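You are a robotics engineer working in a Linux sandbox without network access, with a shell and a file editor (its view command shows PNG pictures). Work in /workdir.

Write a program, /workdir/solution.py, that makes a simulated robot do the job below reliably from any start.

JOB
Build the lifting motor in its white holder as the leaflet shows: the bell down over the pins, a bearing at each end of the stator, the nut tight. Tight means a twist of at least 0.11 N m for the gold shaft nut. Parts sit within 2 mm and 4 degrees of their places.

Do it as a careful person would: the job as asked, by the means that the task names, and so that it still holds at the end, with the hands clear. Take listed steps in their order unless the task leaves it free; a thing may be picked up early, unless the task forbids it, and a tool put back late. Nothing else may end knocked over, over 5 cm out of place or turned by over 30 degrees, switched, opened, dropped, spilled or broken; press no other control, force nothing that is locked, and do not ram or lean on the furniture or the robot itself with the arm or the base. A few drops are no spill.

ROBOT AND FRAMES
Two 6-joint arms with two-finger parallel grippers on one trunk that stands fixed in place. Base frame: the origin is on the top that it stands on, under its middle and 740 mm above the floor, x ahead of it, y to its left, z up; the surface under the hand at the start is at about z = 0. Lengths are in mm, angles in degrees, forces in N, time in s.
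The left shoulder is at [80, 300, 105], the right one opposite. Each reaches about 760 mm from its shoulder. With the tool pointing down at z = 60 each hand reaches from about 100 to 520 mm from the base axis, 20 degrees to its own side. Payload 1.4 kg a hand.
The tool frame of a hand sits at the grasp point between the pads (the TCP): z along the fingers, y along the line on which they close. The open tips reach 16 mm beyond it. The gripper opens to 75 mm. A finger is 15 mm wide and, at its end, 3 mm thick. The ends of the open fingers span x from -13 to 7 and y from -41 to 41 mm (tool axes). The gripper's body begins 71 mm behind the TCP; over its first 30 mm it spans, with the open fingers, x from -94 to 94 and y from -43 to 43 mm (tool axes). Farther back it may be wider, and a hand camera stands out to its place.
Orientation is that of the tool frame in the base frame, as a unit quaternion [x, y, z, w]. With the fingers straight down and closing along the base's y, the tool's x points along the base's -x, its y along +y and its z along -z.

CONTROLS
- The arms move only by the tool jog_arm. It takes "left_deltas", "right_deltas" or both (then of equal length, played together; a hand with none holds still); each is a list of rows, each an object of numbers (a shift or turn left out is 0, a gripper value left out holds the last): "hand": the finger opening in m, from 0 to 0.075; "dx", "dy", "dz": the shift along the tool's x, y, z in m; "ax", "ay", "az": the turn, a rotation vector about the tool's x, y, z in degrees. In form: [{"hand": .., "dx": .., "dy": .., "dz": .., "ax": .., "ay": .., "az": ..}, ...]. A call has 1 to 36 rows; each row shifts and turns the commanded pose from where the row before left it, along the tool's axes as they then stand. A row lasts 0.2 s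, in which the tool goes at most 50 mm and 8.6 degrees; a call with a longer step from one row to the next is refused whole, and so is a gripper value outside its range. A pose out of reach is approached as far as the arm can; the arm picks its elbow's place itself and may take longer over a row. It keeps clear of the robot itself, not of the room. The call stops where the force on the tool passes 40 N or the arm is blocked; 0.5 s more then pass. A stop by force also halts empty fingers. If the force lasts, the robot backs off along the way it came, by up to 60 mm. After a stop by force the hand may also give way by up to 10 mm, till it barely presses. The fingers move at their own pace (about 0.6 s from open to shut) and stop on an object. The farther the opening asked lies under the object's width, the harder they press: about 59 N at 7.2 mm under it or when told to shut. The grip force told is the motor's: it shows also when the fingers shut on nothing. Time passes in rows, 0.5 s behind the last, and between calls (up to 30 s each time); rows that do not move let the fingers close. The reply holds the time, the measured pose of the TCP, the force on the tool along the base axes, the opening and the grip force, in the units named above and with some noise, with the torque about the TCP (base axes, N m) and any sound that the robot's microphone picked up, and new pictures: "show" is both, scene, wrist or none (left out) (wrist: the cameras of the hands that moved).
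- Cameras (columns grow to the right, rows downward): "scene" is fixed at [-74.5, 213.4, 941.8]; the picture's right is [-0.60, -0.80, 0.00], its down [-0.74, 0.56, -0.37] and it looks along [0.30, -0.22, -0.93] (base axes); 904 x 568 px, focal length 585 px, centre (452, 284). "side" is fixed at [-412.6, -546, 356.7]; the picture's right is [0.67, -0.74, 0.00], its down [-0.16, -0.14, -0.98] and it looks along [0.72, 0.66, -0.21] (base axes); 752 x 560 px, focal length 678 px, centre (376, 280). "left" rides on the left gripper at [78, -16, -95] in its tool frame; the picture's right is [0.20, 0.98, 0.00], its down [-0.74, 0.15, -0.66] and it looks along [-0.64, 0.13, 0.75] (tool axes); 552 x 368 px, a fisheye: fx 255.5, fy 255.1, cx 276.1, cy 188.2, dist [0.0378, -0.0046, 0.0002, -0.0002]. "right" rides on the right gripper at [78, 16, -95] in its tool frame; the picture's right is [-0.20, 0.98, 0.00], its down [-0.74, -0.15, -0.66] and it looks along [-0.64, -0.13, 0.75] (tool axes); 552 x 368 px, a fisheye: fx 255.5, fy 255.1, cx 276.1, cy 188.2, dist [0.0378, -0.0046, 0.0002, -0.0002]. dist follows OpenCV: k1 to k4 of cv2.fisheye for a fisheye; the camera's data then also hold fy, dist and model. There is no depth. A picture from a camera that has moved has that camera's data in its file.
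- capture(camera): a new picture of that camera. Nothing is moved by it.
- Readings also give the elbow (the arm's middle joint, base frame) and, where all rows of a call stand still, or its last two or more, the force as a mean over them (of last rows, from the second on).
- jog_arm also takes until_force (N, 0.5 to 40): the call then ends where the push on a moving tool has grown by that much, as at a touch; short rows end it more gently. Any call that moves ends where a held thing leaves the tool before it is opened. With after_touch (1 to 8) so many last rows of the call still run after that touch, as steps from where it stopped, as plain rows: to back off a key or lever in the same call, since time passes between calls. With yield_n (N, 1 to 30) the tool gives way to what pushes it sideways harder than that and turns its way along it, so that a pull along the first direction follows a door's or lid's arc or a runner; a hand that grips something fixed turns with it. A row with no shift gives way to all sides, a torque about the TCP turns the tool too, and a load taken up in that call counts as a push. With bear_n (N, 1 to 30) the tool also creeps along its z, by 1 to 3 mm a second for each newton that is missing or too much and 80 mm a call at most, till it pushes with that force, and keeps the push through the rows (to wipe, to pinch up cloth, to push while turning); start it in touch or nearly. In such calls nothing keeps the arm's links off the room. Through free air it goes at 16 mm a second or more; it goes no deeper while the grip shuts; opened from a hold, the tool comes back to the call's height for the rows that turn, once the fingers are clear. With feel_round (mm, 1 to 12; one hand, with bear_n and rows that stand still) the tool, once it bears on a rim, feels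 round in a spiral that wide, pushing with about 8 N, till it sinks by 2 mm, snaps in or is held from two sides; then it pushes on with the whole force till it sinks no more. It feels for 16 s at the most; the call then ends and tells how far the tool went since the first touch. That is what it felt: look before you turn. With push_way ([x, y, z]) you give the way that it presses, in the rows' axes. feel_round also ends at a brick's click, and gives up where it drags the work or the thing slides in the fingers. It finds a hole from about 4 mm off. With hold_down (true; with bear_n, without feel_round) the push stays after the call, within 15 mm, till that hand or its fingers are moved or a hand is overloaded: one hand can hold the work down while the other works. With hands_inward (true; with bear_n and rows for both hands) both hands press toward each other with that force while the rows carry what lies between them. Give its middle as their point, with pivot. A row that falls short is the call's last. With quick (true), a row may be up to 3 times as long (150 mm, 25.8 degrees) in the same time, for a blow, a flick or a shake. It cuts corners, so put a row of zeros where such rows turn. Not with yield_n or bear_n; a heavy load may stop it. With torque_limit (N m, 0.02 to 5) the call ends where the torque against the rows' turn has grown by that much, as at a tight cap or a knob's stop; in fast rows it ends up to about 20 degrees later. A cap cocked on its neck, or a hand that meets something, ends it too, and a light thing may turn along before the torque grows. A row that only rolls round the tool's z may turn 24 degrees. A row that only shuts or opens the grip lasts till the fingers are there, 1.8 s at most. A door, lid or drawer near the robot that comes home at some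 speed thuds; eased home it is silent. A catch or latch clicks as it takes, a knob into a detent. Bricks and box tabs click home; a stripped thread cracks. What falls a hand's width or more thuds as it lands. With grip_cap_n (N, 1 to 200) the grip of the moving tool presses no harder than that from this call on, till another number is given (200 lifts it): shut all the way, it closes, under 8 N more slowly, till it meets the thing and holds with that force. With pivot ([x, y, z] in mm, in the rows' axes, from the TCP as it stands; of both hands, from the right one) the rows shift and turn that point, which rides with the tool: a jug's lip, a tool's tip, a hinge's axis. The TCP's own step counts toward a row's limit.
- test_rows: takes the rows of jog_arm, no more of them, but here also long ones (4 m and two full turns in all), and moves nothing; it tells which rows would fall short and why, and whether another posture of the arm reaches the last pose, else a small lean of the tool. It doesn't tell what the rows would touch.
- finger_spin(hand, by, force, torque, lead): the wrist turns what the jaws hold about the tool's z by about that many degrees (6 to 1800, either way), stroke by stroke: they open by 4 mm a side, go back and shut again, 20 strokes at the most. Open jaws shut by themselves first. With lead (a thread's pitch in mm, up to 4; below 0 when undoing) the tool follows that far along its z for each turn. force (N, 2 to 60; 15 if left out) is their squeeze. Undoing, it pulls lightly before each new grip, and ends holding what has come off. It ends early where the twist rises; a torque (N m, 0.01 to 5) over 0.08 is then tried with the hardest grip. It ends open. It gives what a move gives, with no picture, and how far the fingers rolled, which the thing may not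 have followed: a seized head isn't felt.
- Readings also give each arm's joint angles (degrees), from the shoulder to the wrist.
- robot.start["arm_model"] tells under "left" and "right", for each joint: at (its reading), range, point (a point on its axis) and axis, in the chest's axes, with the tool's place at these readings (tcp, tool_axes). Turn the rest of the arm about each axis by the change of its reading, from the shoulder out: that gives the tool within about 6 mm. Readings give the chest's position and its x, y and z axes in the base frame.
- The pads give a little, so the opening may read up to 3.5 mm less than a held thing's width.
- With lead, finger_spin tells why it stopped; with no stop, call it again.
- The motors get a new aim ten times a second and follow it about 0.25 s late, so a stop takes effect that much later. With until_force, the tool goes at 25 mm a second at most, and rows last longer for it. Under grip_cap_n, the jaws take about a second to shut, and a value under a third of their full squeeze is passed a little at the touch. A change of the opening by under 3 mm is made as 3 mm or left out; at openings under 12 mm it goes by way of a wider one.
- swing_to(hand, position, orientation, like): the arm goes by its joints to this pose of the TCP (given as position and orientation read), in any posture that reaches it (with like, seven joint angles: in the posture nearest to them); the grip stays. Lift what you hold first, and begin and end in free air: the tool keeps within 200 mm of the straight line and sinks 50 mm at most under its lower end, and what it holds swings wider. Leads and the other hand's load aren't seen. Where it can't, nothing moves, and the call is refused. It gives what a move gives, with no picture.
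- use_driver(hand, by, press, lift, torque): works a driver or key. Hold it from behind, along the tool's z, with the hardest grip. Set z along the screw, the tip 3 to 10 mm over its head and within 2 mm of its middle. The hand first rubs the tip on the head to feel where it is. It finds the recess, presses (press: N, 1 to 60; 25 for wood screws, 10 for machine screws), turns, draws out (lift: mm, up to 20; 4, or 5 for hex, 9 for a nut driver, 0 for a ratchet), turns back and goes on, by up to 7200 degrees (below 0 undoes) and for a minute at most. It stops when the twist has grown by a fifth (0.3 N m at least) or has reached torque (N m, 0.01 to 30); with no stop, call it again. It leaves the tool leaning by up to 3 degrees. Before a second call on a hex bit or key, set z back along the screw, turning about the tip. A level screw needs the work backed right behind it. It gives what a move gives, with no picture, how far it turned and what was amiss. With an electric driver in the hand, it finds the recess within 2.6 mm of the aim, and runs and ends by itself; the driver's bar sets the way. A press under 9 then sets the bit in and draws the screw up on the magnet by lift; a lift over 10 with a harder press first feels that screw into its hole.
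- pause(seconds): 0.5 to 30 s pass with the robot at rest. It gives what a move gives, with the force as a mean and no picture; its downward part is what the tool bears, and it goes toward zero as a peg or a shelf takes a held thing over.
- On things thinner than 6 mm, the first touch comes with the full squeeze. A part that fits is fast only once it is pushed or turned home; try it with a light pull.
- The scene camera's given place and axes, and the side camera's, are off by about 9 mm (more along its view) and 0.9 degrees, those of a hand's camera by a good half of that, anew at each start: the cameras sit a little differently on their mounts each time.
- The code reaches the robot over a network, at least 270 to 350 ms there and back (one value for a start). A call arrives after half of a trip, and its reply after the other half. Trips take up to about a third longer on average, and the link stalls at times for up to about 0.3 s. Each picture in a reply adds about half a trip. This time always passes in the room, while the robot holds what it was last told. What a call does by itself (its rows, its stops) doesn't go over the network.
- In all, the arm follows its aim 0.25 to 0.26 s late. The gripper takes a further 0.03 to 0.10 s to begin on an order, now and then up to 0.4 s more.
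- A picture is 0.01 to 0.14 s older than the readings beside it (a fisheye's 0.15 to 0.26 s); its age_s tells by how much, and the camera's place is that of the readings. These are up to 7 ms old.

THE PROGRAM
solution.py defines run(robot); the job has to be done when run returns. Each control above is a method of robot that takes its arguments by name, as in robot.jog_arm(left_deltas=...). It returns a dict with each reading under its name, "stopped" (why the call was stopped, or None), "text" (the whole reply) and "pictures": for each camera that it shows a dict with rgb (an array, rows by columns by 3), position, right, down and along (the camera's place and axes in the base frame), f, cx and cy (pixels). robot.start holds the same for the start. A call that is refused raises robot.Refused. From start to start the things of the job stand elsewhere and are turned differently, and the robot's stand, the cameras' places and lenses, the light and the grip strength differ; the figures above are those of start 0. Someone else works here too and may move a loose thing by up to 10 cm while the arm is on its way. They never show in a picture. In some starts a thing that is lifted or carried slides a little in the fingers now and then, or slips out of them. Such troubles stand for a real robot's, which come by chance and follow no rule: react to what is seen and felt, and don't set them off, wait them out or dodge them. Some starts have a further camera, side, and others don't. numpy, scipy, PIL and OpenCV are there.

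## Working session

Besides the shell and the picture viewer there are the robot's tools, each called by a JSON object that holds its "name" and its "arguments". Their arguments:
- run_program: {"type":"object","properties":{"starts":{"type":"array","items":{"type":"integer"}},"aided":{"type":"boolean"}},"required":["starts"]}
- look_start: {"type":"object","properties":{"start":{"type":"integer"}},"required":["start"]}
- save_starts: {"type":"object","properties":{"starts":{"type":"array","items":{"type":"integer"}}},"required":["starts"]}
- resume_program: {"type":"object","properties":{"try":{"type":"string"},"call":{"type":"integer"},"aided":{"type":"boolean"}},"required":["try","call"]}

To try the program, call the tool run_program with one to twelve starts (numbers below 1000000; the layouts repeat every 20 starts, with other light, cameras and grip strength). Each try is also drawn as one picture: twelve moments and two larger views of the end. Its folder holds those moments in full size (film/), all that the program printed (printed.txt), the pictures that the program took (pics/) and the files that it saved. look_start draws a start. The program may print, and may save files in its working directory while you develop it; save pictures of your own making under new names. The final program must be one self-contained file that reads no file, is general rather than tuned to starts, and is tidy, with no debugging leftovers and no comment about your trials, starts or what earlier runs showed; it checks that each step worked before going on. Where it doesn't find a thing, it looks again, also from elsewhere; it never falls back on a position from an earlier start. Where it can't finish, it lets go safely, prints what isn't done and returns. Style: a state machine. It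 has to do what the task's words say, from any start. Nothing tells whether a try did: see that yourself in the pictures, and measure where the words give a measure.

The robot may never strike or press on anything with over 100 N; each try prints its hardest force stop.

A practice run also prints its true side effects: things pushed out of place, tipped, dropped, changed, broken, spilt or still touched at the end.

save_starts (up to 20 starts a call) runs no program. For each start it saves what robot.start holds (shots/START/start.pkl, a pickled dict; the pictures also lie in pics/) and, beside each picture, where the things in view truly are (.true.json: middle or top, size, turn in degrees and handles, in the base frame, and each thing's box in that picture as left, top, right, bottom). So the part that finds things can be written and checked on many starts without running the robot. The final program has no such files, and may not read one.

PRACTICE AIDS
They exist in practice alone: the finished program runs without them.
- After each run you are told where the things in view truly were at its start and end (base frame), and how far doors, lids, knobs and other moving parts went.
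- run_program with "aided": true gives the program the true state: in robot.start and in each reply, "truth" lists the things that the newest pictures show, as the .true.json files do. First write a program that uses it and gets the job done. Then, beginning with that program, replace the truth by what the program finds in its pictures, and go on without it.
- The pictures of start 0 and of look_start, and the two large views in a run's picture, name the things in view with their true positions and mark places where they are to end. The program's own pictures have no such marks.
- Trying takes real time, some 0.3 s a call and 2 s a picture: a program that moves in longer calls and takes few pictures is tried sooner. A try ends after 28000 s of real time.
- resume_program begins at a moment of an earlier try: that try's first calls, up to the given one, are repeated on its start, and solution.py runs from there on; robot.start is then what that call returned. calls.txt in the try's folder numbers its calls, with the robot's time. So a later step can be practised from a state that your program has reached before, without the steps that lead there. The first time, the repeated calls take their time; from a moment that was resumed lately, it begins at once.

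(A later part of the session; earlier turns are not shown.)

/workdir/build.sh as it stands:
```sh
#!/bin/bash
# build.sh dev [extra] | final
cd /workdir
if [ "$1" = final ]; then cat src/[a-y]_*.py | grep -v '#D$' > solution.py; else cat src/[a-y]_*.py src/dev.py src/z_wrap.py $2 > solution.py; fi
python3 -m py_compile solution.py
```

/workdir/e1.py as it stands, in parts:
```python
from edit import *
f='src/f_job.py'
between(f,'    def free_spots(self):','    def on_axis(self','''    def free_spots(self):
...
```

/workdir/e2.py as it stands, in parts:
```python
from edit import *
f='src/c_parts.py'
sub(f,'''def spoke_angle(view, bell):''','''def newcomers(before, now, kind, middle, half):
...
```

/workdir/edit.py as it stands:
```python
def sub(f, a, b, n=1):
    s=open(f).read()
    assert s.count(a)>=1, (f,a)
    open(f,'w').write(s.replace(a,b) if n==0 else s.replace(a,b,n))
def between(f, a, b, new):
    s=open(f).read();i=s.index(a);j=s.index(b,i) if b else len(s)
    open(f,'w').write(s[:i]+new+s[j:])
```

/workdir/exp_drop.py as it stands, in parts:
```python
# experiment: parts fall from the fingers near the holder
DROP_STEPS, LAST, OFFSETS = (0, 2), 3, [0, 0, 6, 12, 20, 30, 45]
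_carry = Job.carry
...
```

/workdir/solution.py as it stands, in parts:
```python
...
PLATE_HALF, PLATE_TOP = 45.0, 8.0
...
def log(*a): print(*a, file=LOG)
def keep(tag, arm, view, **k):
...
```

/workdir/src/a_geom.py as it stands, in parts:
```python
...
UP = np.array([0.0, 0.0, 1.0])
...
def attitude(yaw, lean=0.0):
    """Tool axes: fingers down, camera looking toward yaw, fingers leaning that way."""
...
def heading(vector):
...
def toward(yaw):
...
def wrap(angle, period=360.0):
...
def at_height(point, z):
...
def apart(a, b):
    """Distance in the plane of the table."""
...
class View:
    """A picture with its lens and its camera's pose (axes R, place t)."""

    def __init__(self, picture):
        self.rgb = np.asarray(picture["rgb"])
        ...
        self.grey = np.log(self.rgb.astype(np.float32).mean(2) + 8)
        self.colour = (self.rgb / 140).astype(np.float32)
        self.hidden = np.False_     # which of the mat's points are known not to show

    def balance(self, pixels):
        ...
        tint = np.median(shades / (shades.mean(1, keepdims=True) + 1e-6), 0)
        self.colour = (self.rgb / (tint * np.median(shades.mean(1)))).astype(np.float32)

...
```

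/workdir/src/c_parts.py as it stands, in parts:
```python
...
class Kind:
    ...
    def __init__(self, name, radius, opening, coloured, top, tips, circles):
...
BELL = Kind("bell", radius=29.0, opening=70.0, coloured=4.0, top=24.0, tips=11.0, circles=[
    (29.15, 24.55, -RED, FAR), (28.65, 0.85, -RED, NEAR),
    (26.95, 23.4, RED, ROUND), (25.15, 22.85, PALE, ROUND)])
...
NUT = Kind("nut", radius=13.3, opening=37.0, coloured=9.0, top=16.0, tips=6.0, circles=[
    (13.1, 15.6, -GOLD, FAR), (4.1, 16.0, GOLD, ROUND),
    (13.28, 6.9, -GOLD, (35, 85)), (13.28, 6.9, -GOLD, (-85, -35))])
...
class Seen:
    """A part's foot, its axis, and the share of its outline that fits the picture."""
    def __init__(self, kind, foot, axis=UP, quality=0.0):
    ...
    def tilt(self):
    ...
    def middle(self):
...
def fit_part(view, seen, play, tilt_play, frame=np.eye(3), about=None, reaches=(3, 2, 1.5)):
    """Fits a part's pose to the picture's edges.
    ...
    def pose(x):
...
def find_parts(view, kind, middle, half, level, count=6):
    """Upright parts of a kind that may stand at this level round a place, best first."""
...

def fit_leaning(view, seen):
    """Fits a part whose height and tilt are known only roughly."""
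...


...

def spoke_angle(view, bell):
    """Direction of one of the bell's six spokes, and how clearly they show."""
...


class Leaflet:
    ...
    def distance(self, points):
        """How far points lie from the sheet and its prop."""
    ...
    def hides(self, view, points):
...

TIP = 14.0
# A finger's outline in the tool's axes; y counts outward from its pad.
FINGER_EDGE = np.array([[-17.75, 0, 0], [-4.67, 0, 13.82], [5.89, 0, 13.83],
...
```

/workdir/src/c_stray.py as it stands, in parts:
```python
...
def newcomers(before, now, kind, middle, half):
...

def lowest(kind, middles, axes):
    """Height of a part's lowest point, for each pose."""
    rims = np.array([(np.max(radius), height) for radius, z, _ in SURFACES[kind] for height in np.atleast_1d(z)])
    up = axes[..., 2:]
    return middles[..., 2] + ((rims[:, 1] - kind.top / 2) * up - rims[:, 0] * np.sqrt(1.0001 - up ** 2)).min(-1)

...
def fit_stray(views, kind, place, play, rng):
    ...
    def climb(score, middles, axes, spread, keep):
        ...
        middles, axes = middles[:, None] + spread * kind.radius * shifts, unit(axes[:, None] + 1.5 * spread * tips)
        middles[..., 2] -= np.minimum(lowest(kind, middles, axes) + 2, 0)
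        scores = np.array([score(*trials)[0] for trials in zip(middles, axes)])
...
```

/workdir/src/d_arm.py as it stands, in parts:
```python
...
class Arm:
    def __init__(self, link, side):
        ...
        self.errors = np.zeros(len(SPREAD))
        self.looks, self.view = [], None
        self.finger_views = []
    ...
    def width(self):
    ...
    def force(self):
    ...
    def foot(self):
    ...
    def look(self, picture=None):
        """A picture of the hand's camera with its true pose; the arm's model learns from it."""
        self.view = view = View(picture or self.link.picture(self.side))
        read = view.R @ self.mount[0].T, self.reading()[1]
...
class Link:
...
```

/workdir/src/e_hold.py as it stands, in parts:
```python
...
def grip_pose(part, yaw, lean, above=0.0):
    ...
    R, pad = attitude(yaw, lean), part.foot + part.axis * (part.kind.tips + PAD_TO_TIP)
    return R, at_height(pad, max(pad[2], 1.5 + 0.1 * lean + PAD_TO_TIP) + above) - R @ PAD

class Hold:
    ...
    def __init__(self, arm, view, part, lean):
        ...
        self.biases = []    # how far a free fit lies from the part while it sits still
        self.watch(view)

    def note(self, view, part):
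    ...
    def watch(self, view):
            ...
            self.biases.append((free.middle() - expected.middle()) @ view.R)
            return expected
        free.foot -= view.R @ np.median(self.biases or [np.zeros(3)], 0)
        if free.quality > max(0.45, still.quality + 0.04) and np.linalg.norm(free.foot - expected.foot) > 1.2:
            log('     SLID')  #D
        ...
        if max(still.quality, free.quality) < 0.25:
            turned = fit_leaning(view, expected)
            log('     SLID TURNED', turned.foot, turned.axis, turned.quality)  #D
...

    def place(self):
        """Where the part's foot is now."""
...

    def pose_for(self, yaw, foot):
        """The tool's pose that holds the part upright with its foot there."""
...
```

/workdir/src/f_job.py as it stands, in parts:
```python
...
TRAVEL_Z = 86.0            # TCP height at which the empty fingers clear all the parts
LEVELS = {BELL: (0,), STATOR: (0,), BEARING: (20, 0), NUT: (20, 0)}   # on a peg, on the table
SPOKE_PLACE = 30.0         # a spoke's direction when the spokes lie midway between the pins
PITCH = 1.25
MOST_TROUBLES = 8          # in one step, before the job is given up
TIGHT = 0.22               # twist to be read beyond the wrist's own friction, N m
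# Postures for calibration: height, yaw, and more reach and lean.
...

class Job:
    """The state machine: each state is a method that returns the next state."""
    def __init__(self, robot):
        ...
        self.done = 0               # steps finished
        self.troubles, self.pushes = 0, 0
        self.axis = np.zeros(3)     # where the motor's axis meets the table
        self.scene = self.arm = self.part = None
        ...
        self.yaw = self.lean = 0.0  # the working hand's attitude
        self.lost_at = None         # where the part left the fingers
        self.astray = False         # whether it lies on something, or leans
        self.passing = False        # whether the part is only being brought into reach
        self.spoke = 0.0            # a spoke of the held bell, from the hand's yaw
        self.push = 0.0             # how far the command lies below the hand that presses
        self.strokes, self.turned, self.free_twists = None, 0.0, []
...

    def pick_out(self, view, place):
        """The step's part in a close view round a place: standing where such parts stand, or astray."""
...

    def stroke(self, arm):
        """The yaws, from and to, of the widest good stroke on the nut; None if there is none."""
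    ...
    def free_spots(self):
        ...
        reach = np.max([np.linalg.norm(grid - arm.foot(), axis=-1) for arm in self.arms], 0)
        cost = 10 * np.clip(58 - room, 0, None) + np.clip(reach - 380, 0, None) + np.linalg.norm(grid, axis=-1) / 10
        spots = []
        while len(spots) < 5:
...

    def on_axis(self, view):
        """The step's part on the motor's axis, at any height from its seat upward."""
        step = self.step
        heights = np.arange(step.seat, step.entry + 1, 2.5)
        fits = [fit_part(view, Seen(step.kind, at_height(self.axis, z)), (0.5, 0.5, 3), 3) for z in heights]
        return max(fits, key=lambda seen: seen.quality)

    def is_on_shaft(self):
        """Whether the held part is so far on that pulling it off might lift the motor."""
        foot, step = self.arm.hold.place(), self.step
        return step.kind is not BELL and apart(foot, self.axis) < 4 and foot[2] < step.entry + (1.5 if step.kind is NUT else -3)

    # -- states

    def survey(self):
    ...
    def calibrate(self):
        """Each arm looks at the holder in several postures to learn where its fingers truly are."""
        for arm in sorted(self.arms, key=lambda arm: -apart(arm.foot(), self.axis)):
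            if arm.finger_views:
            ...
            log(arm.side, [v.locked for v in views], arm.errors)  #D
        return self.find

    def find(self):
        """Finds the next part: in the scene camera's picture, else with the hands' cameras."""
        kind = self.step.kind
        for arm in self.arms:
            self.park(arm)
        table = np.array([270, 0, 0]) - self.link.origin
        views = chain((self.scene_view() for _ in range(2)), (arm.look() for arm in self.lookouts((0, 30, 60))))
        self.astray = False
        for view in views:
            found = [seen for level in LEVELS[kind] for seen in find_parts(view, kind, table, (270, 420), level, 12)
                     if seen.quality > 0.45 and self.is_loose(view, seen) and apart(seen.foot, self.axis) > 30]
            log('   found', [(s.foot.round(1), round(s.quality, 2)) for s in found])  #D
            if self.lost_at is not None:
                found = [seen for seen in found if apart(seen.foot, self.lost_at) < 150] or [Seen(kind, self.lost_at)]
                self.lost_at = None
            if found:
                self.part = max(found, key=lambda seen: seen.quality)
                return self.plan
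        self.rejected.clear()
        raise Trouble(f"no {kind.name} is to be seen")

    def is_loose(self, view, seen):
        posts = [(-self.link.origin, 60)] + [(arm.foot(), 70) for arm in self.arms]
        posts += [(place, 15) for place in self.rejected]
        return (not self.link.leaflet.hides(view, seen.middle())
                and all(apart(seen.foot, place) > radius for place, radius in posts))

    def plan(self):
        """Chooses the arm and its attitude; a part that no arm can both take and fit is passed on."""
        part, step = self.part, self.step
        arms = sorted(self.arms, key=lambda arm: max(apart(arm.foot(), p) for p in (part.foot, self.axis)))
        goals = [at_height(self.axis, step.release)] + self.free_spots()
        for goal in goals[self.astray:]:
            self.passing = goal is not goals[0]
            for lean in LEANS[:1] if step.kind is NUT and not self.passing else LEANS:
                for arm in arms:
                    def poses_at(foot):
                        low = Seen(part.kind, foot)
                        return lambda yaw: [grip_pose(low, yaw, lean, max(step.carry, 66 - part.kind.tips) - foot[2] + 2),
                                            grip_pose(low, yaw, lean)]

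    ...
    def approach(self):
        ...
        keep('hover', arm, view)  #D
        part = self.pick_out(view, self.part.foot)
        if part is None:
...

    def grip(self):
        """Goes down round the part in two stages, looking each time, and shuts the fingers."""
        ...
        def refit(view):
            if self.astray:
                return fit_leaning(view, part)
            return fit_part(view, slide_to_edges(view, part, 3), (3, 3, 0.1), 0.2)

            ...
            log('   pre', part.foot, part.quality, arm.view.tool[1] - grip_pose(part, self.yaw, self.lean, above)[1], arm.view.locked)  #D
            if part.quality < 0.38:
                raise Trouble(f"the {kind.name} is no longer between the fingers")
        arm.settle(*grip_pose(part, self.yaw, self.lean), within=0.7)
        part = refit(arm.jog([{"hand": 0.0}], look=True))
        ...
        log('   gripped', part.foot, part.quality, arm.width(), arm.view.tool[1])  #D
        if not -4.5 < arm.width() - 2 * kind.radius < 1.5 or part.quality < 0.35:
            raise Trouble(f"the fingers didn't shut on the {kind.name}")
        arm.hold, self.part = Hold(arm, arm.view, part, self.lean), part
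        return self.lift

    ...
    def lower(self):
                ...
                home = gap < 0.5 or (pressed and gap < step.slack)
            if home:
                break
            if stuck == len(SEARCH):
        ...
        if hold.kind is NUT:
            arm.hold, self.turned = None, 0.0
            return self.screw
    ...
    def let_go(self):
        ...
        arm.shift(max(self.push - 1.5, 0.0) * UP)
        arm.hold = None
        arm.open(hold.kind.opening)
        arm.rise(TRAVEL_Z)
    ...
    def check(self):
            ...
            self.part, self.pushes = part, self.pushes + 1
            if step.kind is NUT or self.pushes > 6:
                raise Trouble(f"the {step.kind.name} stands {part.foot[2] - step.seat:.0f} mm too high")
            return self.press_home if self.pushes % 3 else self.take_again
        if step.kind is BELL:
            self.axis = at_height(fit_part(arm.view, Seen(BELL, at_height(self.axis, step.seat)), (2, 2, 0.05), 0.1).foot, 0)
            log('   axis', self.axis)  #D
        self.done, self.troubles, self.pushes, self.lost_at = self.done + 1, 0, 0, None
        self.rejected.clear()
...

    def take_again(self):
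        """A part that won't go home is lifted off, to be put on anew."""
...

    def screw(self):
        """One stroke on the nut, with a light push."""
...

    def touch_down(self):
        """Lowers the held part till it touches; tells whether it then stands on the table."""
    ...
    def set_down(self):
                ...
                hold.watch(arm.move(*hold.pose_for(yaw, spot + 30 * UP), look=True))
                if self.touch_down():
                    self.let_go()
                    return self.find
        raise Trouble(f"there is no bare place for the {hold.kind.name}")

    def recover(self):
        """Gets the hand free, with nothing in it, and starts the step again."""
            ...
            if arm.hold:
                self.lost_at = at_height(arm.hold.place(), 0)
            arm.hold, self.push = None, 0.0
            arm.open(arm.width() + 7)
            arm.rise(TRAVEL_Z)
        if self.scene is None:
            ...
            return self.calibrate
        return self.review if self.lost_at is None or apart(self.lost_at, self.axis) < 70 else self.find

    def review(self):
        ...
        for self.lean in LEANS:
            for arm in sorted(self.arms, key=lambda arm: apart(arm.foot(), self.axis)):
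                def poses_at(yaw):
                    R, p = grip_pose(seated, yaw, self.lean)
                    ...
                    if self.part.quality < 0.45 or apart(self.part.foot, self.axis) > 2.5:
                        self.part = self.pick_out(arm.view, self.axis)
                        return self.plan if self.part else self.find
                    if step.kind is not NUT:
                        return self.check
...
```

```bash
cd /workdir && cat > e3.py <<'E'
from edit import *
f='src/a_geom.py'
sub(f,"def __init__(self, picture):","def __init__(self, picture, mat_colour=140.0):")
sub(f,"        self.colour = (self.rgb / 140).astype(np.float32)\n","        self.mat_colour, self.colour = mat_colour, (self.rgb / mat_colour).astype(np.float32)\n")
sub(f,"        self.colour = (self.rgb / (tint * np.median(shades.mean(1)))).astype(np.float32)","        self.mat_colour = tint * np.median(shades.mean(1))\n        self.colour = (self.rgb / self.mat_colour).astype(np.float32)")
f='src/d_arm.py'
sub(f,"self.looks, self.view = [], None","self.looks, self.view = [], camera")
sub(f,"View(picture or self.link.picture(self.side))","View(picture or self.link.picture(self.side), self.view.mat_colour)")
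f='src/c_parts.py'
between(f,"def fit_leaning(","def spoke_angle","")
sub(f,"TIP = 14.0\n","")
f='src/e_hold.py'
sub(f,"1.5 + 0.1 * lean + PAD_TO_TIP","1.5 + 0.1 * abs(lean) + PAD_TO_TIP")
sub(f,"        self.watch(view)\n","")
between(f,"            turned = fit_leaning(view, expected)","        return expected\n\n    def place",'''            raise Trouble(f"the {self.kind.name} doesn't show upright in the fingers")
''')
between(f,"    def place(self):","    def pose_for",'''    def part(self):
        """Where the part is now."""
        (R, p), (Rm, pm) = self.arm.pose(), self.arm.true_mount()
        return Seen(self.kind, p + R @ (pm + Rm @ self.foot), R @ Rm @ self.axis)

    def upright_lean(self):
        """The hand's lean at which the part stands upright."""
        x, _, z = self.arm.true_mount()[0] @ self.axis
        return np.degrees(np.arctan2(-x, -z))

''')
f='src/c_stray.py'
sub(f,'''def lowest(kind, middles, axes):
    """Height of a part's lowest point, for each pose."""''','''def lowest(kind, feet, axes):
    """Height of a part's lowest point, for each pose."""''')
sub(f,"middles[..., 2] + ((rims[:, 1] - kind.top / 2) * up","feet[..., 2] + (rims[:, 1] * up")
sub(f,"lowest(kind, middles, axes) + 2","lowest(kind, middles - axes * kind.top / 2, axes) + 2")
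f='src/f_job.py'
sub(f,"LEVELS = {","HIGH_Z = 110.0             # TCP height at which a held part clears them, any way up\nTABLE = np.array([200.0, 0, 0]), (350, 450)   # middle and half size of the area searched, base frame\nLEVELS = {")
sub(f,"        self.lost_at = None         # where the part left the fingers\n        self.astray = False         # whether it lies on something, or leans\n",
"        self.lost_at = None         # where the part left the fingers\n        self.before = None          # the scene at the beginning of the step\n")
between(f,"    def pick_out(self","    def stroke(self",'''    def nearest(self, *places):
        """The arms, first the one that has to stretch less."""
        return sorted(self.arms, key=lambda arm: max(apart(arm.foot(), place) for place in places))

    def is_loose(self, view, seen):
        """Whether a find is neither a drawing on the leaflet nor a piece of the robot."""
        posts = [(-self.link.origin, 60)] + [(arm.foot(), 70) for arm in self.arms]
        return (not self.link.leaflet.hides(view, seen.middle())
                and all(apart(seen.foot, place) > radius for place, radius in posts))

    def standing(self, view, middle, half, least, count):
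        """Parts for this step that stand upright, clear of the holder."""
        kind = self.step.kind
        found = [seen for level in LEVELS[kind] for seen in find_parts(view, kind, middle, half, level, count)
                 if seen.quality > least and self.is_loose(view, seen) and is_off_holder(seen)
                 and all(apart(seen.foot, place) > 15 for place in self.rejected)]
        log('   found', [(s.foot.round(1), round(s.quality, 2)) for s in found])  #D
        return found

    def look_round(self, place):
        """Close views of a place from several sides."""
        for lean in LEANS[::2]:
            for arm in self.nearest(place):
                bearing = heading(place - arm.foot())
                poses = [(attitude(bearing + yaw, lean), at_height(place, HIGH_Z)) for yaw in (-80, -40, 0, 40, 80)]
                poses = [pose for pose in poses if arm.crowding([pose]) < 8 and arm.can_reach([pose])]
                if len(poses) > 1:
                    self.take_turn(arm)
                    arm.open(75)
                    return [arm.travel(*poses[k], look=True) for k in sorted({0, len(poses) // 2, len(poses) - 1})]
        return []

''')
sub(f,"        cost = 10 * np.clip(58 - room, 0, None) + np.clip(reach - 380, 0, None) + np.linalg.norm(grid, axis=-1) / 10\n",
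"""        headroom = self.link.leaflet.distance(grid + HIGH_Z * UP)
        cost = (10 * np.maximum(58 - room, 0) + np.maximum(reach - 380, 0) + 2 * np.maximum(120 - headroom, 0)
                + np.linalg.norm(grid, axis=-1) / 10)
""")
between(f,"    def on_axis(self","    def is_on_shaft",'''    def on_axis(self, view):
        """The step's part at any height on the motor's axis, which is taken from the parts under it."""
        step, axis = self.step, self.axis
        if self.done:
            under = STEPS[0 if self.done < 3 else 2]
            seen = fit_part(view, Seen(under.kind, at_height(axis, under.seat)), (2, 2, 0.05), 0.1)
            log('   under', seen.foot, seen.quality)  #D
            axis = seen.foot if seen.quality > 0.3 and apart(seen.foot, axis) < 2.5 else axis
        play = (0.25, 0.25, 3) if self.done else (1, 1, 3)
        fits = [fit_part(view, Seen(step.kind, at_height(axis, z)), play, 3)
                for z in np.arange(step.seat, step.entry + 1, 2.5)]
        return max(fits, key=lambda seen: seen.quality)

''')
sub(f,"foot, step = self.arm.hold.place(), self.step\n        return step.kind is not BELL and apart(foot, self.axis) < 4 and foot[2] < step.entry + (1.5 if step.kind is NUT else -3)",
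"foot, step = self.arm.hold.part().foot, self.step\n        height = step.entry + (1.5 if step.kind is NUT else -3)\n        return step.kind is not BELL and apart(foot, self.axis) < 4 and foot[2] < height")
between(f,"    def find(self):","    def plan(self",'''    def find(self):
        """Finds the next part: in the scene camera's picture, else with the hands' cameras."""
        for arm in self.arms:
            self.park(arm)
        views = (self.scene_view() for _ in range(2))
        if self.lost_at is None:
            views = chain(views, (arm.look() for arm in self.lookouts((0, 30, 60, 90))))
        for view in views:
            self.before = self.before or view
            found = self.standing(view, TABLE[0] - self.link.origin, TABLE[1], 0.45, 12)
            if found:
                self.part = max(found, key=lambda seen: seen.quality)
                return self.plan
        self.rejected.clear()
        if self.lost_at is not None:
            return self.hunt
        raise Trouble(f"no {self.step.kind.name} is to be seen")

    def hunt(self):
        """Looks for a part that has fallen: where the scene has changed, and where it was lost."""
        kind, lost_at, self.lost_at = self.step.kind, self.lost_at, None
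        places = [place for place in newcomers(self.before, self.scene, kind, TABLE[0] - self.link.origin, TABLE[1])
                  if self.is_loose(self.scene, Seen(kind, place))]
        for place in sorted(places[:3], key=lambda place: apart(place, lost_at)) + [lost_at]:
            views = self.look_round(place)
            if views:
                self.part = part = fit_stray(views, kind, place, 50 if place is lost_at else 25, self.link.rng)
                for view in views: keep('lying', self.arm, view, kind=kind.name, place=place)  #D
                log('   stray', place, part.foot, part.tilt(), heading(part.axis), part.quality)  #D
                if part.quality > 0.35:
                    self.lost_at = at_height(part.foot, 0)
                    level = min(LEVELS[kind], key=lambda level: abs(part.foot[2] - level))
                    if part.tilt() > 12 or abs(part.foot[2] - level) > 4 or not is_off_holder(part):
                        return self.pick_up
                    self.part = Seen(kind, at_height(part.foot, level))
                    return self.plan
        return self.find

    def pick_up(self):
        """Takes a part as it lies, with the hand leaning so that the wrist can turn it upright."""
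        part, kind = self.part, self.part.kind

        def askew(yaw):
            return abs(part.axis @ toward(yaw + 90))

        for leans in ((-MOST_LEAN, MOST_LEAN), (-15, 15), (0, 0), (22, 22)):
            def lean_at(yaw):
                return np.clip(-np.degrees(np.arctan2(part.axis @ toward(yaw), part.axis[2])) / 2, *leans)

            def poses_at(yaw):
                R, p = grip_pose(part, yaw, lean_at(yaw), -3 * np.hypot(*part.axis[:2]))
                return [(R, at_height(p, HIGH_Z)), (R, at_height(p, max(p[2], 17)))]

            for arm in self.nearest(part.foot):
                yaws = [yaw for yaw in heading(part.foot - arm.foot()) + np.arange(-120, 121, 8) if askew(yaw) < 0.3]
                yaw = self.stance(arm, part.foot, poses_at, yaws,
                                  lambda yaw: 100 * askew(yaw) ** 2 + 5 * self.stubbing(part, yaw))
                if yaw is not None:
                    log('   pick_up', arm.side, wrap(yaw - heading(part.foot - arm.foot())), lean_at(yaw), self.stubbing(part, yaw))  #D
                    self.take_turn(arm)
                    self.yaw, self.lean = yaw, lean_at(yaw)
                    return self.take(*poses_at(yaw))
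        raise Trouble(f"the fallen {kind.name} is out of reach")

    def take(self, over, low):
        """Goes down round a fallen part, no farther than the fingers get, and shuts them."""
        arm, kind = self.arm, self.part.kind
        arm.open(2 * kind.radius + 25)
        arm.travel(*over, look=True)
        arm.settle(low[0], low[1] + (2 * kind.radius + 5) * UP, within=1.5)
        arm.look()
        arm.jog(arm.rows([low], 3), until_force=9)
        log('   take', arm.pose()[1] - low[1], arm.force())  #D
        view = arm.jog([{"hand": 0.0}], look=True)
        keep('take', arm, view)  #D
        if not -6 < arm.width() - 2 * kind.radius < 8:
            raise Trouble(f"the fingers didn't shut on the fallen {kind.name}")
        arm.hold = Hold(arm, view, self.part, self.lean)
        return self.set_down

''')
sub(f,"        arms = sorted(self.arms, key=lambda arm: max(apart(arm.foot(), p) for p in (part.foot, self.axis)))\n","")
sub(f,"for goal in goals[self.astray:]:","for goal in goals:")
sub(f,"                for arm in arms:\n","                for arm in self.nearest(part.foot, self.axis):\n")
between(f,"        part = self.pick_out(view, self.part.foot)","    def grip(self",'''        found = self.standing(view, self.part.foot, (130, 130), 0.55, 6)
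        if not found:
            self.rejected.append(self.part.foot)
            return self.find
        part = max(found, key=lambda seen: seen.quality - min(apart(seen.foot, self.part.foot), 40) / 200)
        moved, self.part = np.linalg.norm(part.foot - self.part.foot), part
        return self.plan if moved > 15 else self.grip

''')
sub(f,"""            if self.astray:
                return fit_leaning(view, part)
""","")
sub(f,"""            if part.quality < 0.38:
                raise""","""            if part.quality < 0.38:
                self.lose(part.foot)
                raise""")
sub(f,"""or part.quality < 0.35:
            raise""","""or part.quality < 0.35:
            self.lose(part.foot)
            raise""")
sub(f,"""        arm.hold, self.part = Hold(arm, arm.view, part, self.lean), part
""","""        arm.hold = Hold(arm, arm.view, part, self.lean)
        self.part = arm.hold.watch(arm.view)
""")
sub(f,"    def look_round(self",'''    def lose(self, place):
        """Notes that the part doesn't stand upright at this place, but may lie near it."""
        self.lost_at = at_height(place, 0)
        self.rejected.append(place)

    def look_round(self''')
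sub(f,"            if home:\n","            if home or (entered and stuck == len(SEARCH) and hold.kind is not NUT):\n")
sub(f,"""            if step.kind is NUT or self.pushes > 6:
""","""            if step.kind is NUT or self.pushes > 8:
""")
sub(f,"            return self.press_home if self.pushes % 3 else self.take_again\n","            return self.pick_up if step.kind is BELL and self.pushes % 2 == 0 else self.press_home\n")
sub(f,"self.done, self.troubles, self.pushes, self.lost_at = self.done + 1, 0, 0, None","self.done, self.troubles, self.pushes = self.done + 1, 0, 0\n        self.lost_at = self.before = None")
between(f,"    def take_again(self","    def screw(self","")
between(f,"    def touch_down(self","    def recover(self",'''    def put_down(self):
        """Lowers the held part till it touches, and lets go."""
        arm, hold = self.arm, self.arm.hold
        for pace, spare in ((5, 10), (2, -arm.lead()), (2, -arm.lead())):
            part = hold.part()
            gap = lowest(part.kind, part.foot, part.axis)
            if gap > max(spare, 3):
                arm.shift((spare - gap) * UP, pace, until_force=7)
            log('   put_down', gap, arm.force())  #D
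        self.push, self.lost_at = 0.0, at_height(part.foot, 0)
        self.let_go()

    def set_down(self):
        """Stands the held part, as upright as the wrist can turn it, on a bare place of the mat."""
        arm, hold = self.arm, self.arm.hold
        arm.rise(HIGH_Z)
        for most in (MOST_LEAN, 20, 10):
            lean = np.clip(hold.upright_lean(), -most, most)
            for spot in self.free_spots():
                def poses_at(yaw):
                    return [(attitude(yaw, lean), spot + z * UP) for z in (HIGH_Z, 16 + hold.kind.tips)]

                yaw = self.stance(arm, spot, poses_at)
                if yaw is not None:
                    log('   set_down', spot, lean, hold.upright_lean())  #D
                    arm.travel(*poses_at(yaw)[0], look=True)
                    self.put_down()
                    self.rejected.clear()
                    return self.find
        raise Trouble(f"there is no bare place for the {hold.kind.name}")

''')
sub(f,"self.lost_at = at_height(arm.hold.place(), 0)","self.lost_at = at_height(arm.hold.part().foot, 0)")
sub(f,"for arm in sorted(self.arms, key=lambda arm: apart(arm.foot(), self.axis)):\n                def poses_at","for arm in self.nearest(self.axis):\n                def poses_at")
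sub(f,"for arm in sorted(self.arms, key=lambda arm: -apart(arm.foot(), self.axis)):","for arm in self.nearest(self.axis)[::-1]:")
sub(f,"""                        self.part = self.pick_out(arm.view, self.axis)
                        return self.plan if self.part else self.find
""","""                        return self.find
""")
sub(f,"""                self.touch_down()
                self.let_go()
""","""                self.put_down()
""")
sub(f,"YAWS = ","MOST_LEAN = 32             # the hand's body just clears the table\nYAWS = ")
sub(f,"class Job:",'''def is_off_holder(part):
    return np.linalg.norm(np.maximum(np.abs(part.foot[:2]) - PLATE_HALF, 0)) > 0.7 * part.kind.radius


class Job:''')
E
python3 e3.py && sed -i 's/arm.hold.place()/arm.hold.part().foot/' exp_drop.py && ./build.sh dev exp_drop.py && grep -n 'astray\|pick_out\|fit_leaning\|\.place()' solution.py; python3 -m pyflakes solution.py 2>&1 | head
```

```text
python3.13: No module named pyflakes
```

```bash
cd /workdir && cat > e4.py <<'E'
from edit import *
f='src/f_job.py'
between(f,"    def find(self):","    def hunt(self",'''    def find(self):
        """Finds the next part in the scene camera's picture."""
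        self.searches += 1
        if self.searches > MOST_SEARCHES:
            raise Trouble(f"the {self.step.kind.name} keeps getting away")
        for arm in self.arms:
            self.park(arm)
        if self.choose(self.scene_view() for _ in range(2)):
            return self.plan
        return self.scan if self.lost_at is None else self.hunt

    def scan(self):
        """Looks over the table with the hands' cameras."""
        if self.choose(arm.look() for arm in self.lookouts((0, 30, 60, 90))):
            return self.plan
        self.rejected.clear()
        raise Trouble(f"no {self.step.kind.name} is to be seen")

''')
sub(f,"    def lose(self",'''    def choose(self, views):
        """Takes the best standing part of the first view that shows one."""
        for view in views:
            self.before = self.before or view
            found = self.standing(view, TABLE[0] - self.link.origin, TABLE[1], 0.45, 12)
            if found:
                self.part = max(found, key=lambda seen: seen.quality)
                return True
        return False

    def lose(self''')
sub(f,"kind, lost_at, self.lost_at = self.step.kind, self.lost_at, None","kind, lost_at = self.step.kind, self.lost_at")
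sub(f,"""                    self.lost_at = at_height(part.foot, 0)
                    level""","""                    self.lost_at = at_height(part.foot, 0)
                    self.rejected.clear()
                    level""")
sub(f,"""                    return self.plan
        return self.find

    def pick_up""","""                    return self.plan
        return self.scan

    def pick_up""")
sub(f,"self.troubles, self.pushes = 0, 0\n","self.troubles = self.searches = self.pushes = 0   # in this step\n")
sub(f,"self.done, self.troubles, self.pushes = self.done + 1, 0, 0\n","self.done += 1\n        self.troubles = self.searches = self.pushes = 0\n")
sub(f,"MOST_TROUBLES = 8          # in one step, before the job is given up\n","MOST_TROUBLES, MOST_SEARCHES = 8, 16    # in one step, before the job is given up\n")
sub(f,"arm.hold, self.turned = None, 0.0","arm.hold, self.lost_at, self.turned = None, self.axis, 0.0")
sub(f,"        arm.hold = None\n        arm.open(hold.kind.opening)","        arm.hold, self.lost_at = None, at_height(hold.part().foot, 0)\n        arm.open(hold.kind.opening)")
sub(f,"self.push, self.lost_at = 0.0, at_height(part.foot, 0)","self.push = 0.0")
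sub(f,"            arm.open(arm.width() + 7)\n            arm.rise(TRAVEL_Z)","            arm.open(arm.width() + 7)\n            arm.rise(HIGH_Z)")
sub(f,"return self.review if self.lost_at is None or apart(self.lost_at, self.axis) < 70 else self.find","return self.review if self.lost_at is not None and apart(self.lost_at, self.axis) < 70 else self.find")
E
python3 e4.py && sed -i 's/\[0, 0, 6, 12, 20, 30, 45\]/[0, 6, 12, 16, 20, 25, 30, 40]/' exp_drop.py && ./build.sh dev exp_drop.py && cat > names.py <<'E'
import ast,builtins,sys
t=ast.parse(open('solution.py').read())
defs={n.id for n in ast.walk(t) if isinstance(n,ast.Name) and isinstance(n.ctx,ast.Store)}|{n.name for n in ast.walk(t) if isinstance(n,(ast.FunctionDef,ast.ClassDef))}|{n.arg for n in ast.walk(t) if isinstance(n,ast.arg)}|{(a.asname or a.name) for n in ast.walk(t) if isinstance(n,(ast.Import,ast.ImportFrom)) for a in n.names}|{n.name for n in ast.walk(t) if isinstance(n,ast.ExceptHandler)}
used={n.id for n in ast.walk(t) if isinstance(n,ast.Name) and isinstance(n.ctx,ast.Load)}
attrs={n.attr for n in ast.walk(t) if isinstance(n,ast.Attribute) and isinstance(n.ctx,ast.Load)}
print('undefined',used-defs-set(dir(builtins)));print('unused',defs-used-attrs)
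sets={n.attr for n in ast.walk(t) if isinstance(n,ast.Attribute) and isinstance(n.ctx,ast.Store)}
print('attrs unread',sets-attrs)
print('self attrs unknown',{n.attr for n in ast.walk(t) if isinstance(n,ast.Attribute) and isinstance(n.value,ast.Name) and n.value.id in('self','arm','hold')}-sets-defs)
E
python3 names.py
```

```text
undefined set()
unused {None, '_', '__init__', 'time', 'truth'}
attrs unread {'score'}
self attrs unknown set()
```

{"name": "run_program", "arguments": {"starts": [0,1,5,6,7,13]}}

```text
start 0: the program ran to its end; ended at 269 s after 165 calls; force stops 0; side effects: none; picture: runs/022_start0/film.png
truly, at the start (base frame, mm): red motor bell middle [126.0, 89.0, 24.0], turned 170.0 degrees; ball bearing middle [300.0, 207.0, 24.0], turned -81.0 degrees; wound stator middle [239.0, -194.0, 16.0], turned 83.0 degrees; ball bearing middle [317.0, 108.0, 24.0], turned -81.0 degrees; gold shaft nut middle [308.0, 158.0, 28.0], turned 99.0 degrees; leaflet middle [531.0, -169.0, 133.0], turned -105.0 degrees; bearing peg board middle [308.0, 158.0, 13.0], turned -81.0 degrees; spring clamp middle [531.0, 439.0, 13.0], turned 125.0 degrees; green cell middle [284.0, -461.0, 41.0], turned 90.0 degrees; green cell middle [284.0, -507.0, 41.0], turned 90.0 degrees; wooden cell rack middle [284.0, -530.0, 15.0], turned -90.0 degrees; green cell middle [284.0, -553.0, 41.0], turned 90.0 degrees; green cell middle [284.0, -599.0, 41.0], turned 90.0 degrees; silver thumb nut middle [204.0, -595.0, 8.0], turned 90.0 degrees
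truly, at the end (base frame, mm): red motor bell middle [234.0, -60.0, 32.0], turned 147.0 degrees; ball bearing middle [300.0, 207.0, 24.0], turned -81.0 degrees; wound stator middle [234.0, -60.0, 31.0], turned 145.0 degrees; ball bearing middle [234.0, -60.0, 19.0], turned -150.0 degrees; gold shaft nut middle [308.0, 158.0, 28.0], turned 99.0 degrees; green cell middle [284.0, -461.0, 41.0], turned 90.0 degrees; green cell middle [284.0, -507.0, 41.0], turned 90.0 degrees; green cell middle [284.0, -553.0, 41.0], turned 90.0 degrees; wooden cell rack middle [284.0, -530.0, 15.0], turned -90.0 degrees; green cell middle [284.0, -599.0, 41.0], turned 90.0 degrees; bearing peg board middle [308.0, 158.0, 13.0], turned -81.0 degrees; spring clamp middle [531.0, 439.0, 13.0], turned 125.0 degrees; leaflet middle [531.0, -169.0, 133.0], turned -105.0 degrees
carry: the bell slipped out of the fingers
carry: the stator slipped out of the fingers
Not done: the upper bearing; the nut, tight

start 1: the program ran to its end; ended at 523 s after 291 calls; force stops 0; side effects: none; picture: runs/022_start1/film.png
truly, at the start (base frame, mm): red motor bell middle [93.0, 73.0, 24.0], turned -113.0 degrees; ball bearing middle [190.0, 231.0, 24.0], turned -98.0 degrees; wound stator middle [208.0, -164.0, 16.0], turned 92.0 degrees; ball bearing middle [177.0, 132.0, 24.0], turned -98.0 degrees; gold shaft nut middle [184.0, 182.0, 28.0], turned 82.0 degrees; green cell middle [234.0, -461.0, 41.0], turned 90.0 degrees; green cell middle [234.0, -507.0, 41.0], turned 90.0 degrees; green cell middle [234.0, -553.0, 41.0], turned 90.0 degrees; wooden cell rack middle [234.0, -530.0, 15.0], turned -90.0 degrees; green cell middle [234.0, -599.0, 41.0], turned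 90.0 degrees; silver thumb nut middle [154.0, -595.0, 8.0], turned 90.0 degrees; spring clamp middle [481.0, 439.0, 13.0], turned 125.0 degrees; bearing peg board middle [184.0, 182.0, 13.0], turned -98.0 degrees; leaflet middle [354.0, -211.0, 133.0], turned -92.0 degrees; white pack shell middle [199.0, -730.0, 49.0], turned -90.0 degrees; leaflet middle [488.0, -730.0, 133.0], turned -90.0 degrees
truly, at the end (base frame, mm): red motor bell middle [184.0, -60.0, 32.0], turned -144.0 degrees; ball bearing middle [184.0, -60.0, 19.0], turned -174.0 degrees; wound stator middle [183.0, -61.0, 31.0], turned 94.0 degrees; ball bearing middle [177.0, 132.0, 24.0], turned -98.0 degrees; gold shaft nut middle [183.0, 182.0, 28.0], turned 82.0 degrees; green cell middle [234.0, -461.0, 41.0], turned 90.0 degrees; green cell middle [234.0, -507.0, 41.0], turned 90.0 degrees; green cell middle [234.0, -553.0, 41.0], turned 90.0 degrees; wooden cell rack middle [234.0, -530.0, 15.0], turned -90.0 degrees; silver thumb nut middle [154.0, -595.0, 8.0], turned 90.0 degrees; bearing peg board middle [183.0, 182.0, 13.0], turned -98.0 degrees; leaflet middle [366.0, -204.0, 133.0], turned -92.0 degrees; spring clamp middle [481.0, 439.0, 13.0], turned 125.0 degrees; white pack shell middle [199.0, -730.0, 49.0], turned -90.0 degrees; leaflet middle [488.0, -730.0, 133.0], turned -90.0 degrees
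carry: the bell slipped out of the fingers
carry: the stator slipped out of the fingers
Not done: the upper bearing; the nut, tight

start 5: the program ran to its end; ended at 624 s after 447 calls; force stops 0; side effects: none; picture: runs/022_start5/film.png
truly, at the start (base frame, mm): red motor bell middle [230.0, 127.0, 24.0], turned 174.0 degrees; ball bearing middle [248.0, 305.0, 24.0], turned -62.0 degrees; wound stator middle [68.0, -86.0, 16.0], turned -150.0 degrees; ball bearing middle [295.0, 216.0, 24.0], turned -62.0 degrees; gold shaft nut middle [272.0, 261.0, 28.0], turned 118.0 degrees; green cell middle [234.0, -411.0, 41.0], turned 90.0 degrees; bearing peg board middle [272.0, 261.0, 13.0], turned -62.0 degrees; leaflet middle [414.0, -141.0, 133.0], turned -79.0 degrees; green cell middle [234.0, -457.0, 41.0], turned 90.0 degrees; wooden cell rack middle [234.0, -480.0, 15.0], turned -90.0 degrees; green cell middle [234.0, -503.0, 41.0], turned 90.0 degrees; spring clamp middle [481.0, 489.0, 13.0], turned 125.0 degrees; green cell middle [234.0, -549.0, 41.0], turned 90.0 degrees; silver thumb nut middle [154.0, -545.0, 8.0], turned 90.0 degrees; white pack shell middle [199.0, -680.0, 49.0], turned -90.0 degrees; leaflet middle [488.0, -680.0, 133.0], turned -90.0 degrees
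truly, at the end (base frame, mm): red motor bell middle [184.0, -10.0, 32.0], turned -150.0 degrees; ball bearing middle [248.0, 305.0, 24.0], turned -63.0 degrees; wound stator middle [93.0, 176.0, 24.0], turned -179.0 degrees; ball bearing middle [184.0, -10.0, 19.0], turned -113.0 degrees; gold shaft nut middle [271.0, 261.0, 28.0], turned 117.0 degrees; green cell middle [234.0, -411.0, 41.0], turned 90.0 degrees; green cell middle [234.0, -457.0, 41.0], turned 90.0 degrees; green cell middle [234.0, -503.0, 41.0], turned 90.0 degrees; wooden cell rack middle [234.0, -480.0, 15.0], turned -90.0 degrees; green cell middle [234.0, -549.0, 41.0], turned 90.0 degrees; silver thumb nut middle [154.0, -545.0, 8.0], turned 90.0 degrees; bearing peg board middle [271.0, 261.0, 13.0], turned -63.0 degrees; white pack shell middle [199.0, -680.0, 49.0], turned -90.0 degrees; spring clamp middle [481.0, 489.0, 13.0], turned 125.0 degrees; leaflet middle [414.0, -141.0, 133.0], turned -79.0 degrees; leaflet middle [488.0, -680.0, 133.0], turned -90.0 degrees
carry: the bell slipped out of the fingers
carry: the stator slipped out of the fingers
pick_up: the fallen stator is out of reach
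pick_up: the fallen stator is out of reach
pick_up: the fallen stator is out of reach
pick_up: the fallen stator is out of reach
pick_up: the fallen stator is out of reach
pick_up: the fallen stator is out of reach
pick_up: the fallen stator is out of reach
pick_up: the fallen stator is out of reach
Not done: the stator; the upper bearing; the nut, tight

start 6: the program ran to its end; ended at 560 s after 379 calls; force stops 0; side effects: none; picture: runs/022_start6/film.png
truly, at the start (base frame, mm): red motor bell middle [121.0, -88.0, 24.0], turned -59.0 degrees; ball bearing middle [386.0, 183.0, 24.0], turned -109.0 degrees; wound stator middle [392.0, -254.0, 16.0], turned -138.0 degrees; ball bearing middle [355.0, 88.0, 24.0], turned -109.0 degrees; gold shaft nut middle [371.0, 135.0, 28.0], turned 71.0 degrees; bearing peg board middle [371.0, 135.0, 13.0], turned -109.0 degrees; spring clamp middle [581.0, 389.0, 13.0], turned 125.0 degrees; green cell middle [334.0, -511.0, 41.0], turned 90.0 degrees; leaflet middle [583.0, -120.0, 133.0], turned -96.0 degrees; green cell middle [334.0, -557.0, 41.0], turned 90.0 degrees; wooden cell rack middle [334.0, -580.0, 15.0], turned -90.0 degrees; green cell middle [334.0, -603.0, 41.0], turned 90.0 degrees; green cell middle [334.0, -649.0, 41.0], turned 90.0 degrees; silver thumb nut middle [254.0, -645.0, 8.0], turned 90.0 degrees
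truly, at the end (base frame, mm): red motor bell middle [284.0, -110.0, 32.0], turned -150.0 degrees; ball bearing middle [386.0, 183.0, 24.0], turned -109.0 degrees; wound stator middle [284.0, -109.0, 31.0], turned 104.0 degrees; ball bearing middle [284.0, -110.0, 19.0], turned -135.0 degrees; gold shaft nut middle [370.0, 136.0, 28.0], turned 71.0 degrees; green cell middle [334.0, -511.0, 41.0], turned 90.0 degrees; green cell middle [334.0, -557.0, 41.0], turned 90.0 degrees; wooden cell rack middle [334.0, -580.0, 15.0], turned -90.0 degrees; green cell middle [334.0, -603.0, 41.0], turned 90.0 degrees; bearing peg board middle [370.0, 136.0, 13.0], turned -109.0 degrees; silver thumb nut middle [254.0, -645.0, 8.0], turned 90.0 degrees; green cell middle [334.0, -649.0, 41.0], turned 90.0 degrees; spring clamp middle [581.0, 389.0, 13.0], turned 125.0 degrees; white pack shell middle [299.0, -780.0, 49.0], turned -90.0 degrees
carry: the bell slipped out of the fingers
carry: the stator slipped out of the fingers
Not done: the upper bearing; the nut, tight

start 7: the program ran to its end; ended at 846 s after 470 calls; force stops 0; side effects: none; picture: runs/022_start7/film.png
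truly, at the start (base frame, mm): red motor bell middle [198.0, -22.0, 24.0], turned -55.0 degrees; ball bearing middle [263.0, 216.0, 24.0], turned -68.0 degrees; wound stator middle [311.0, -303.0, 16.0], turned 137.0 degrees; ball bearing middle [301.0, 124.0, 24.0], turned -68.0 degrees; gold shaft nut middle [282.0, 170.0, 28.0], turned 112.0 degrees; bearing peg board middle [282.0, 170.0, 13.0], turned -68.0 degrees; leaflet middle [545.0, -119.0, 133.0], turned -89.0 degrees; spring clamp middle [581.0, 389.0, 13.0], turned 125.0 degrees; green cell middle [334.0, -511.0, 41.0], turned 90.0 degrees; green cell middle [334.0, -557.0, 41.0], turned 90.0 degrees; wooden cell rack middle [334.0, -580.0, 15.0], turned -90.0 degrees; green cell middle [334.0, -603.0, 41.0], turned 90.0 degrees; green cell middle [334.0, -649.0, 41.0], turned 90.0 degrees; silver thumb nut middle [254.0, -645.0, 8.0], turned 90.0 degrees
truly, at the end (base frame, mm): red motor bell middle [284.0, -110.0, 32.0], turned -91.0 degrees; ball bearing middle [284.0, -110.0, 19.0], turned -85.0 degrees; wound stator middle [284.0, -111.0, 31.0], turned 150.0 degrees; ball bearing middle [301.0, 124.0, 24.0], turned -68.0 degrees; gold shaft nut middle [282.0, 170.0, 28.0], turned 112.0 degrees; green cell middle [334.0, -511.0, 41.0], turned 90.0 degrees; bearing peg board middle [282.0, 170.0, 13.0], turned -68.0 degrees; green cell middle [334.0, -557.0, 41.0], turned 90.0 degrees; wooden cell rack middle [334.0, -580.0, 15.0], turned -90.0 degrees; green cell middle [334.0, -603.0, 41.0], turned 90.0 degrees; silver thumb nut middle [254.0, -645.0, 8.0], turned 90.0 degrees; green cell middle [334.0, -649.0, 41.0], turned 90.0 degrees; spring clamp middle [581.0, 389.0, 13.0], turned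 125.0 degrees; white pack shell middle [299.0, -780.0, 49.0], turned -90.0 degrees
carry: the bell slipped out of the fingers
lift: the stator slipped out of the fingers
carry: the stator slipped out of the fingers
Not done: the upper bearing; the nut, tight

start 13: the program ran to its end; ended at 283 s after 109 calls; force stops 0; side effects: none; picture: runs/022_start13/film.png
truly, at the start (base frame, mm): red motor bell middle [241.0, -9.0, 24.0], turned -116.0 degrees; ball bearing middle [269.0, 198.0, 24.0], turned -120.0 degrees; wound stator middle [345.0, -227.0, 16.0], turned -76.0 degrees; ball bearing middle [219.0, 111.0, 24.0], turned -120.0 degrees; gold shaft nut middle [244.0, 154.0, 28.0], turned 60.0 degrees; leaflet middle [564.0, -272.0, 133.0], turned -74.0 degrees; bearing peg board middle [244.0, 154.0, 13.0], turned -120.0 degrees; spring clamp middle [581.0, 389.0, 13.0], turned 125.0 degrees; green cell middle [334.0, -511.0, 41.0], turned 90.0 degrees; green cell middle [334.0, -557.0, 41.0], turned 90.0 degrees; wooden cell rack middle [334.0, -580.0, 15.0], turned -90.0 degrees; green cell middle [334.0, -603.0, 41.0], turned 90.0 degrees; green cell middle [334.0, -649.0, 41.0], turned 90.0 degrees; silver thumb nut middle [254.0, -645.0, 8.0], turned 90.0 degrees
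truly, at the end (base frame, mm): red motor bell middle [396.0, -104.0, 20.0], turned -4.0 degrees; ball bearing middle [269.0, 198.0, 24.0], turned -120.0 degrees; wound stator middle [345.0, -227.0, 16.0], turned -76.0 degrees; ball bearing middle [219.0, 111.0, 24.0], turned -120.0 degrees; gold shaft nut middle [244.0, 154.0, 28.0], turned 60.0 degrees; green cell middle [334.0, -511.0, 41.0], turned 90.0 degrees; green cell middle [334.0, -557.0, 41.0], turned 90.0 degrees; bearing peg board middle [244.0, 154.0, 13.0], turned -120.0 degrees; wooden cell rack middle [334.0, -580.0, 15.0], turned -90.0 degrees; green cell middle [334.0, -603.0, 41.0], turned 90.0 degrees; silver thumb nut middle [254.0, -645.0, 8.0], turned 90.0 degrees; green cell middle [334.0, -649.0, 41.0], turned 90.0 degrees; spring clamp middle [581.0, 389.0, 13.0], turned 125.0 degrees; white pack shell middle [299.0, -780.0, 49.0], turned -90.0 degrees; leaflet middle [565.0, -272.0, 133.0], turned -74.0 degrees
carry: the bell slipped out of the fingers
pick_up: the fallen bell is out of reach
pick_up: the fallen bell is out of reach
pick_up: the fallen bell is out of reach
pick_up: the fallen bell is out of reach
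pick_up: the fallen bell is out of reach
pick_up: the fallen bell is out of reach
pick_up: the fallen bell is out of reach
pick_up: the fallen bell is out of reach
Not done: the bell over the pins; the lower bearing; the stator; the upper bearing; the nut, tight
```

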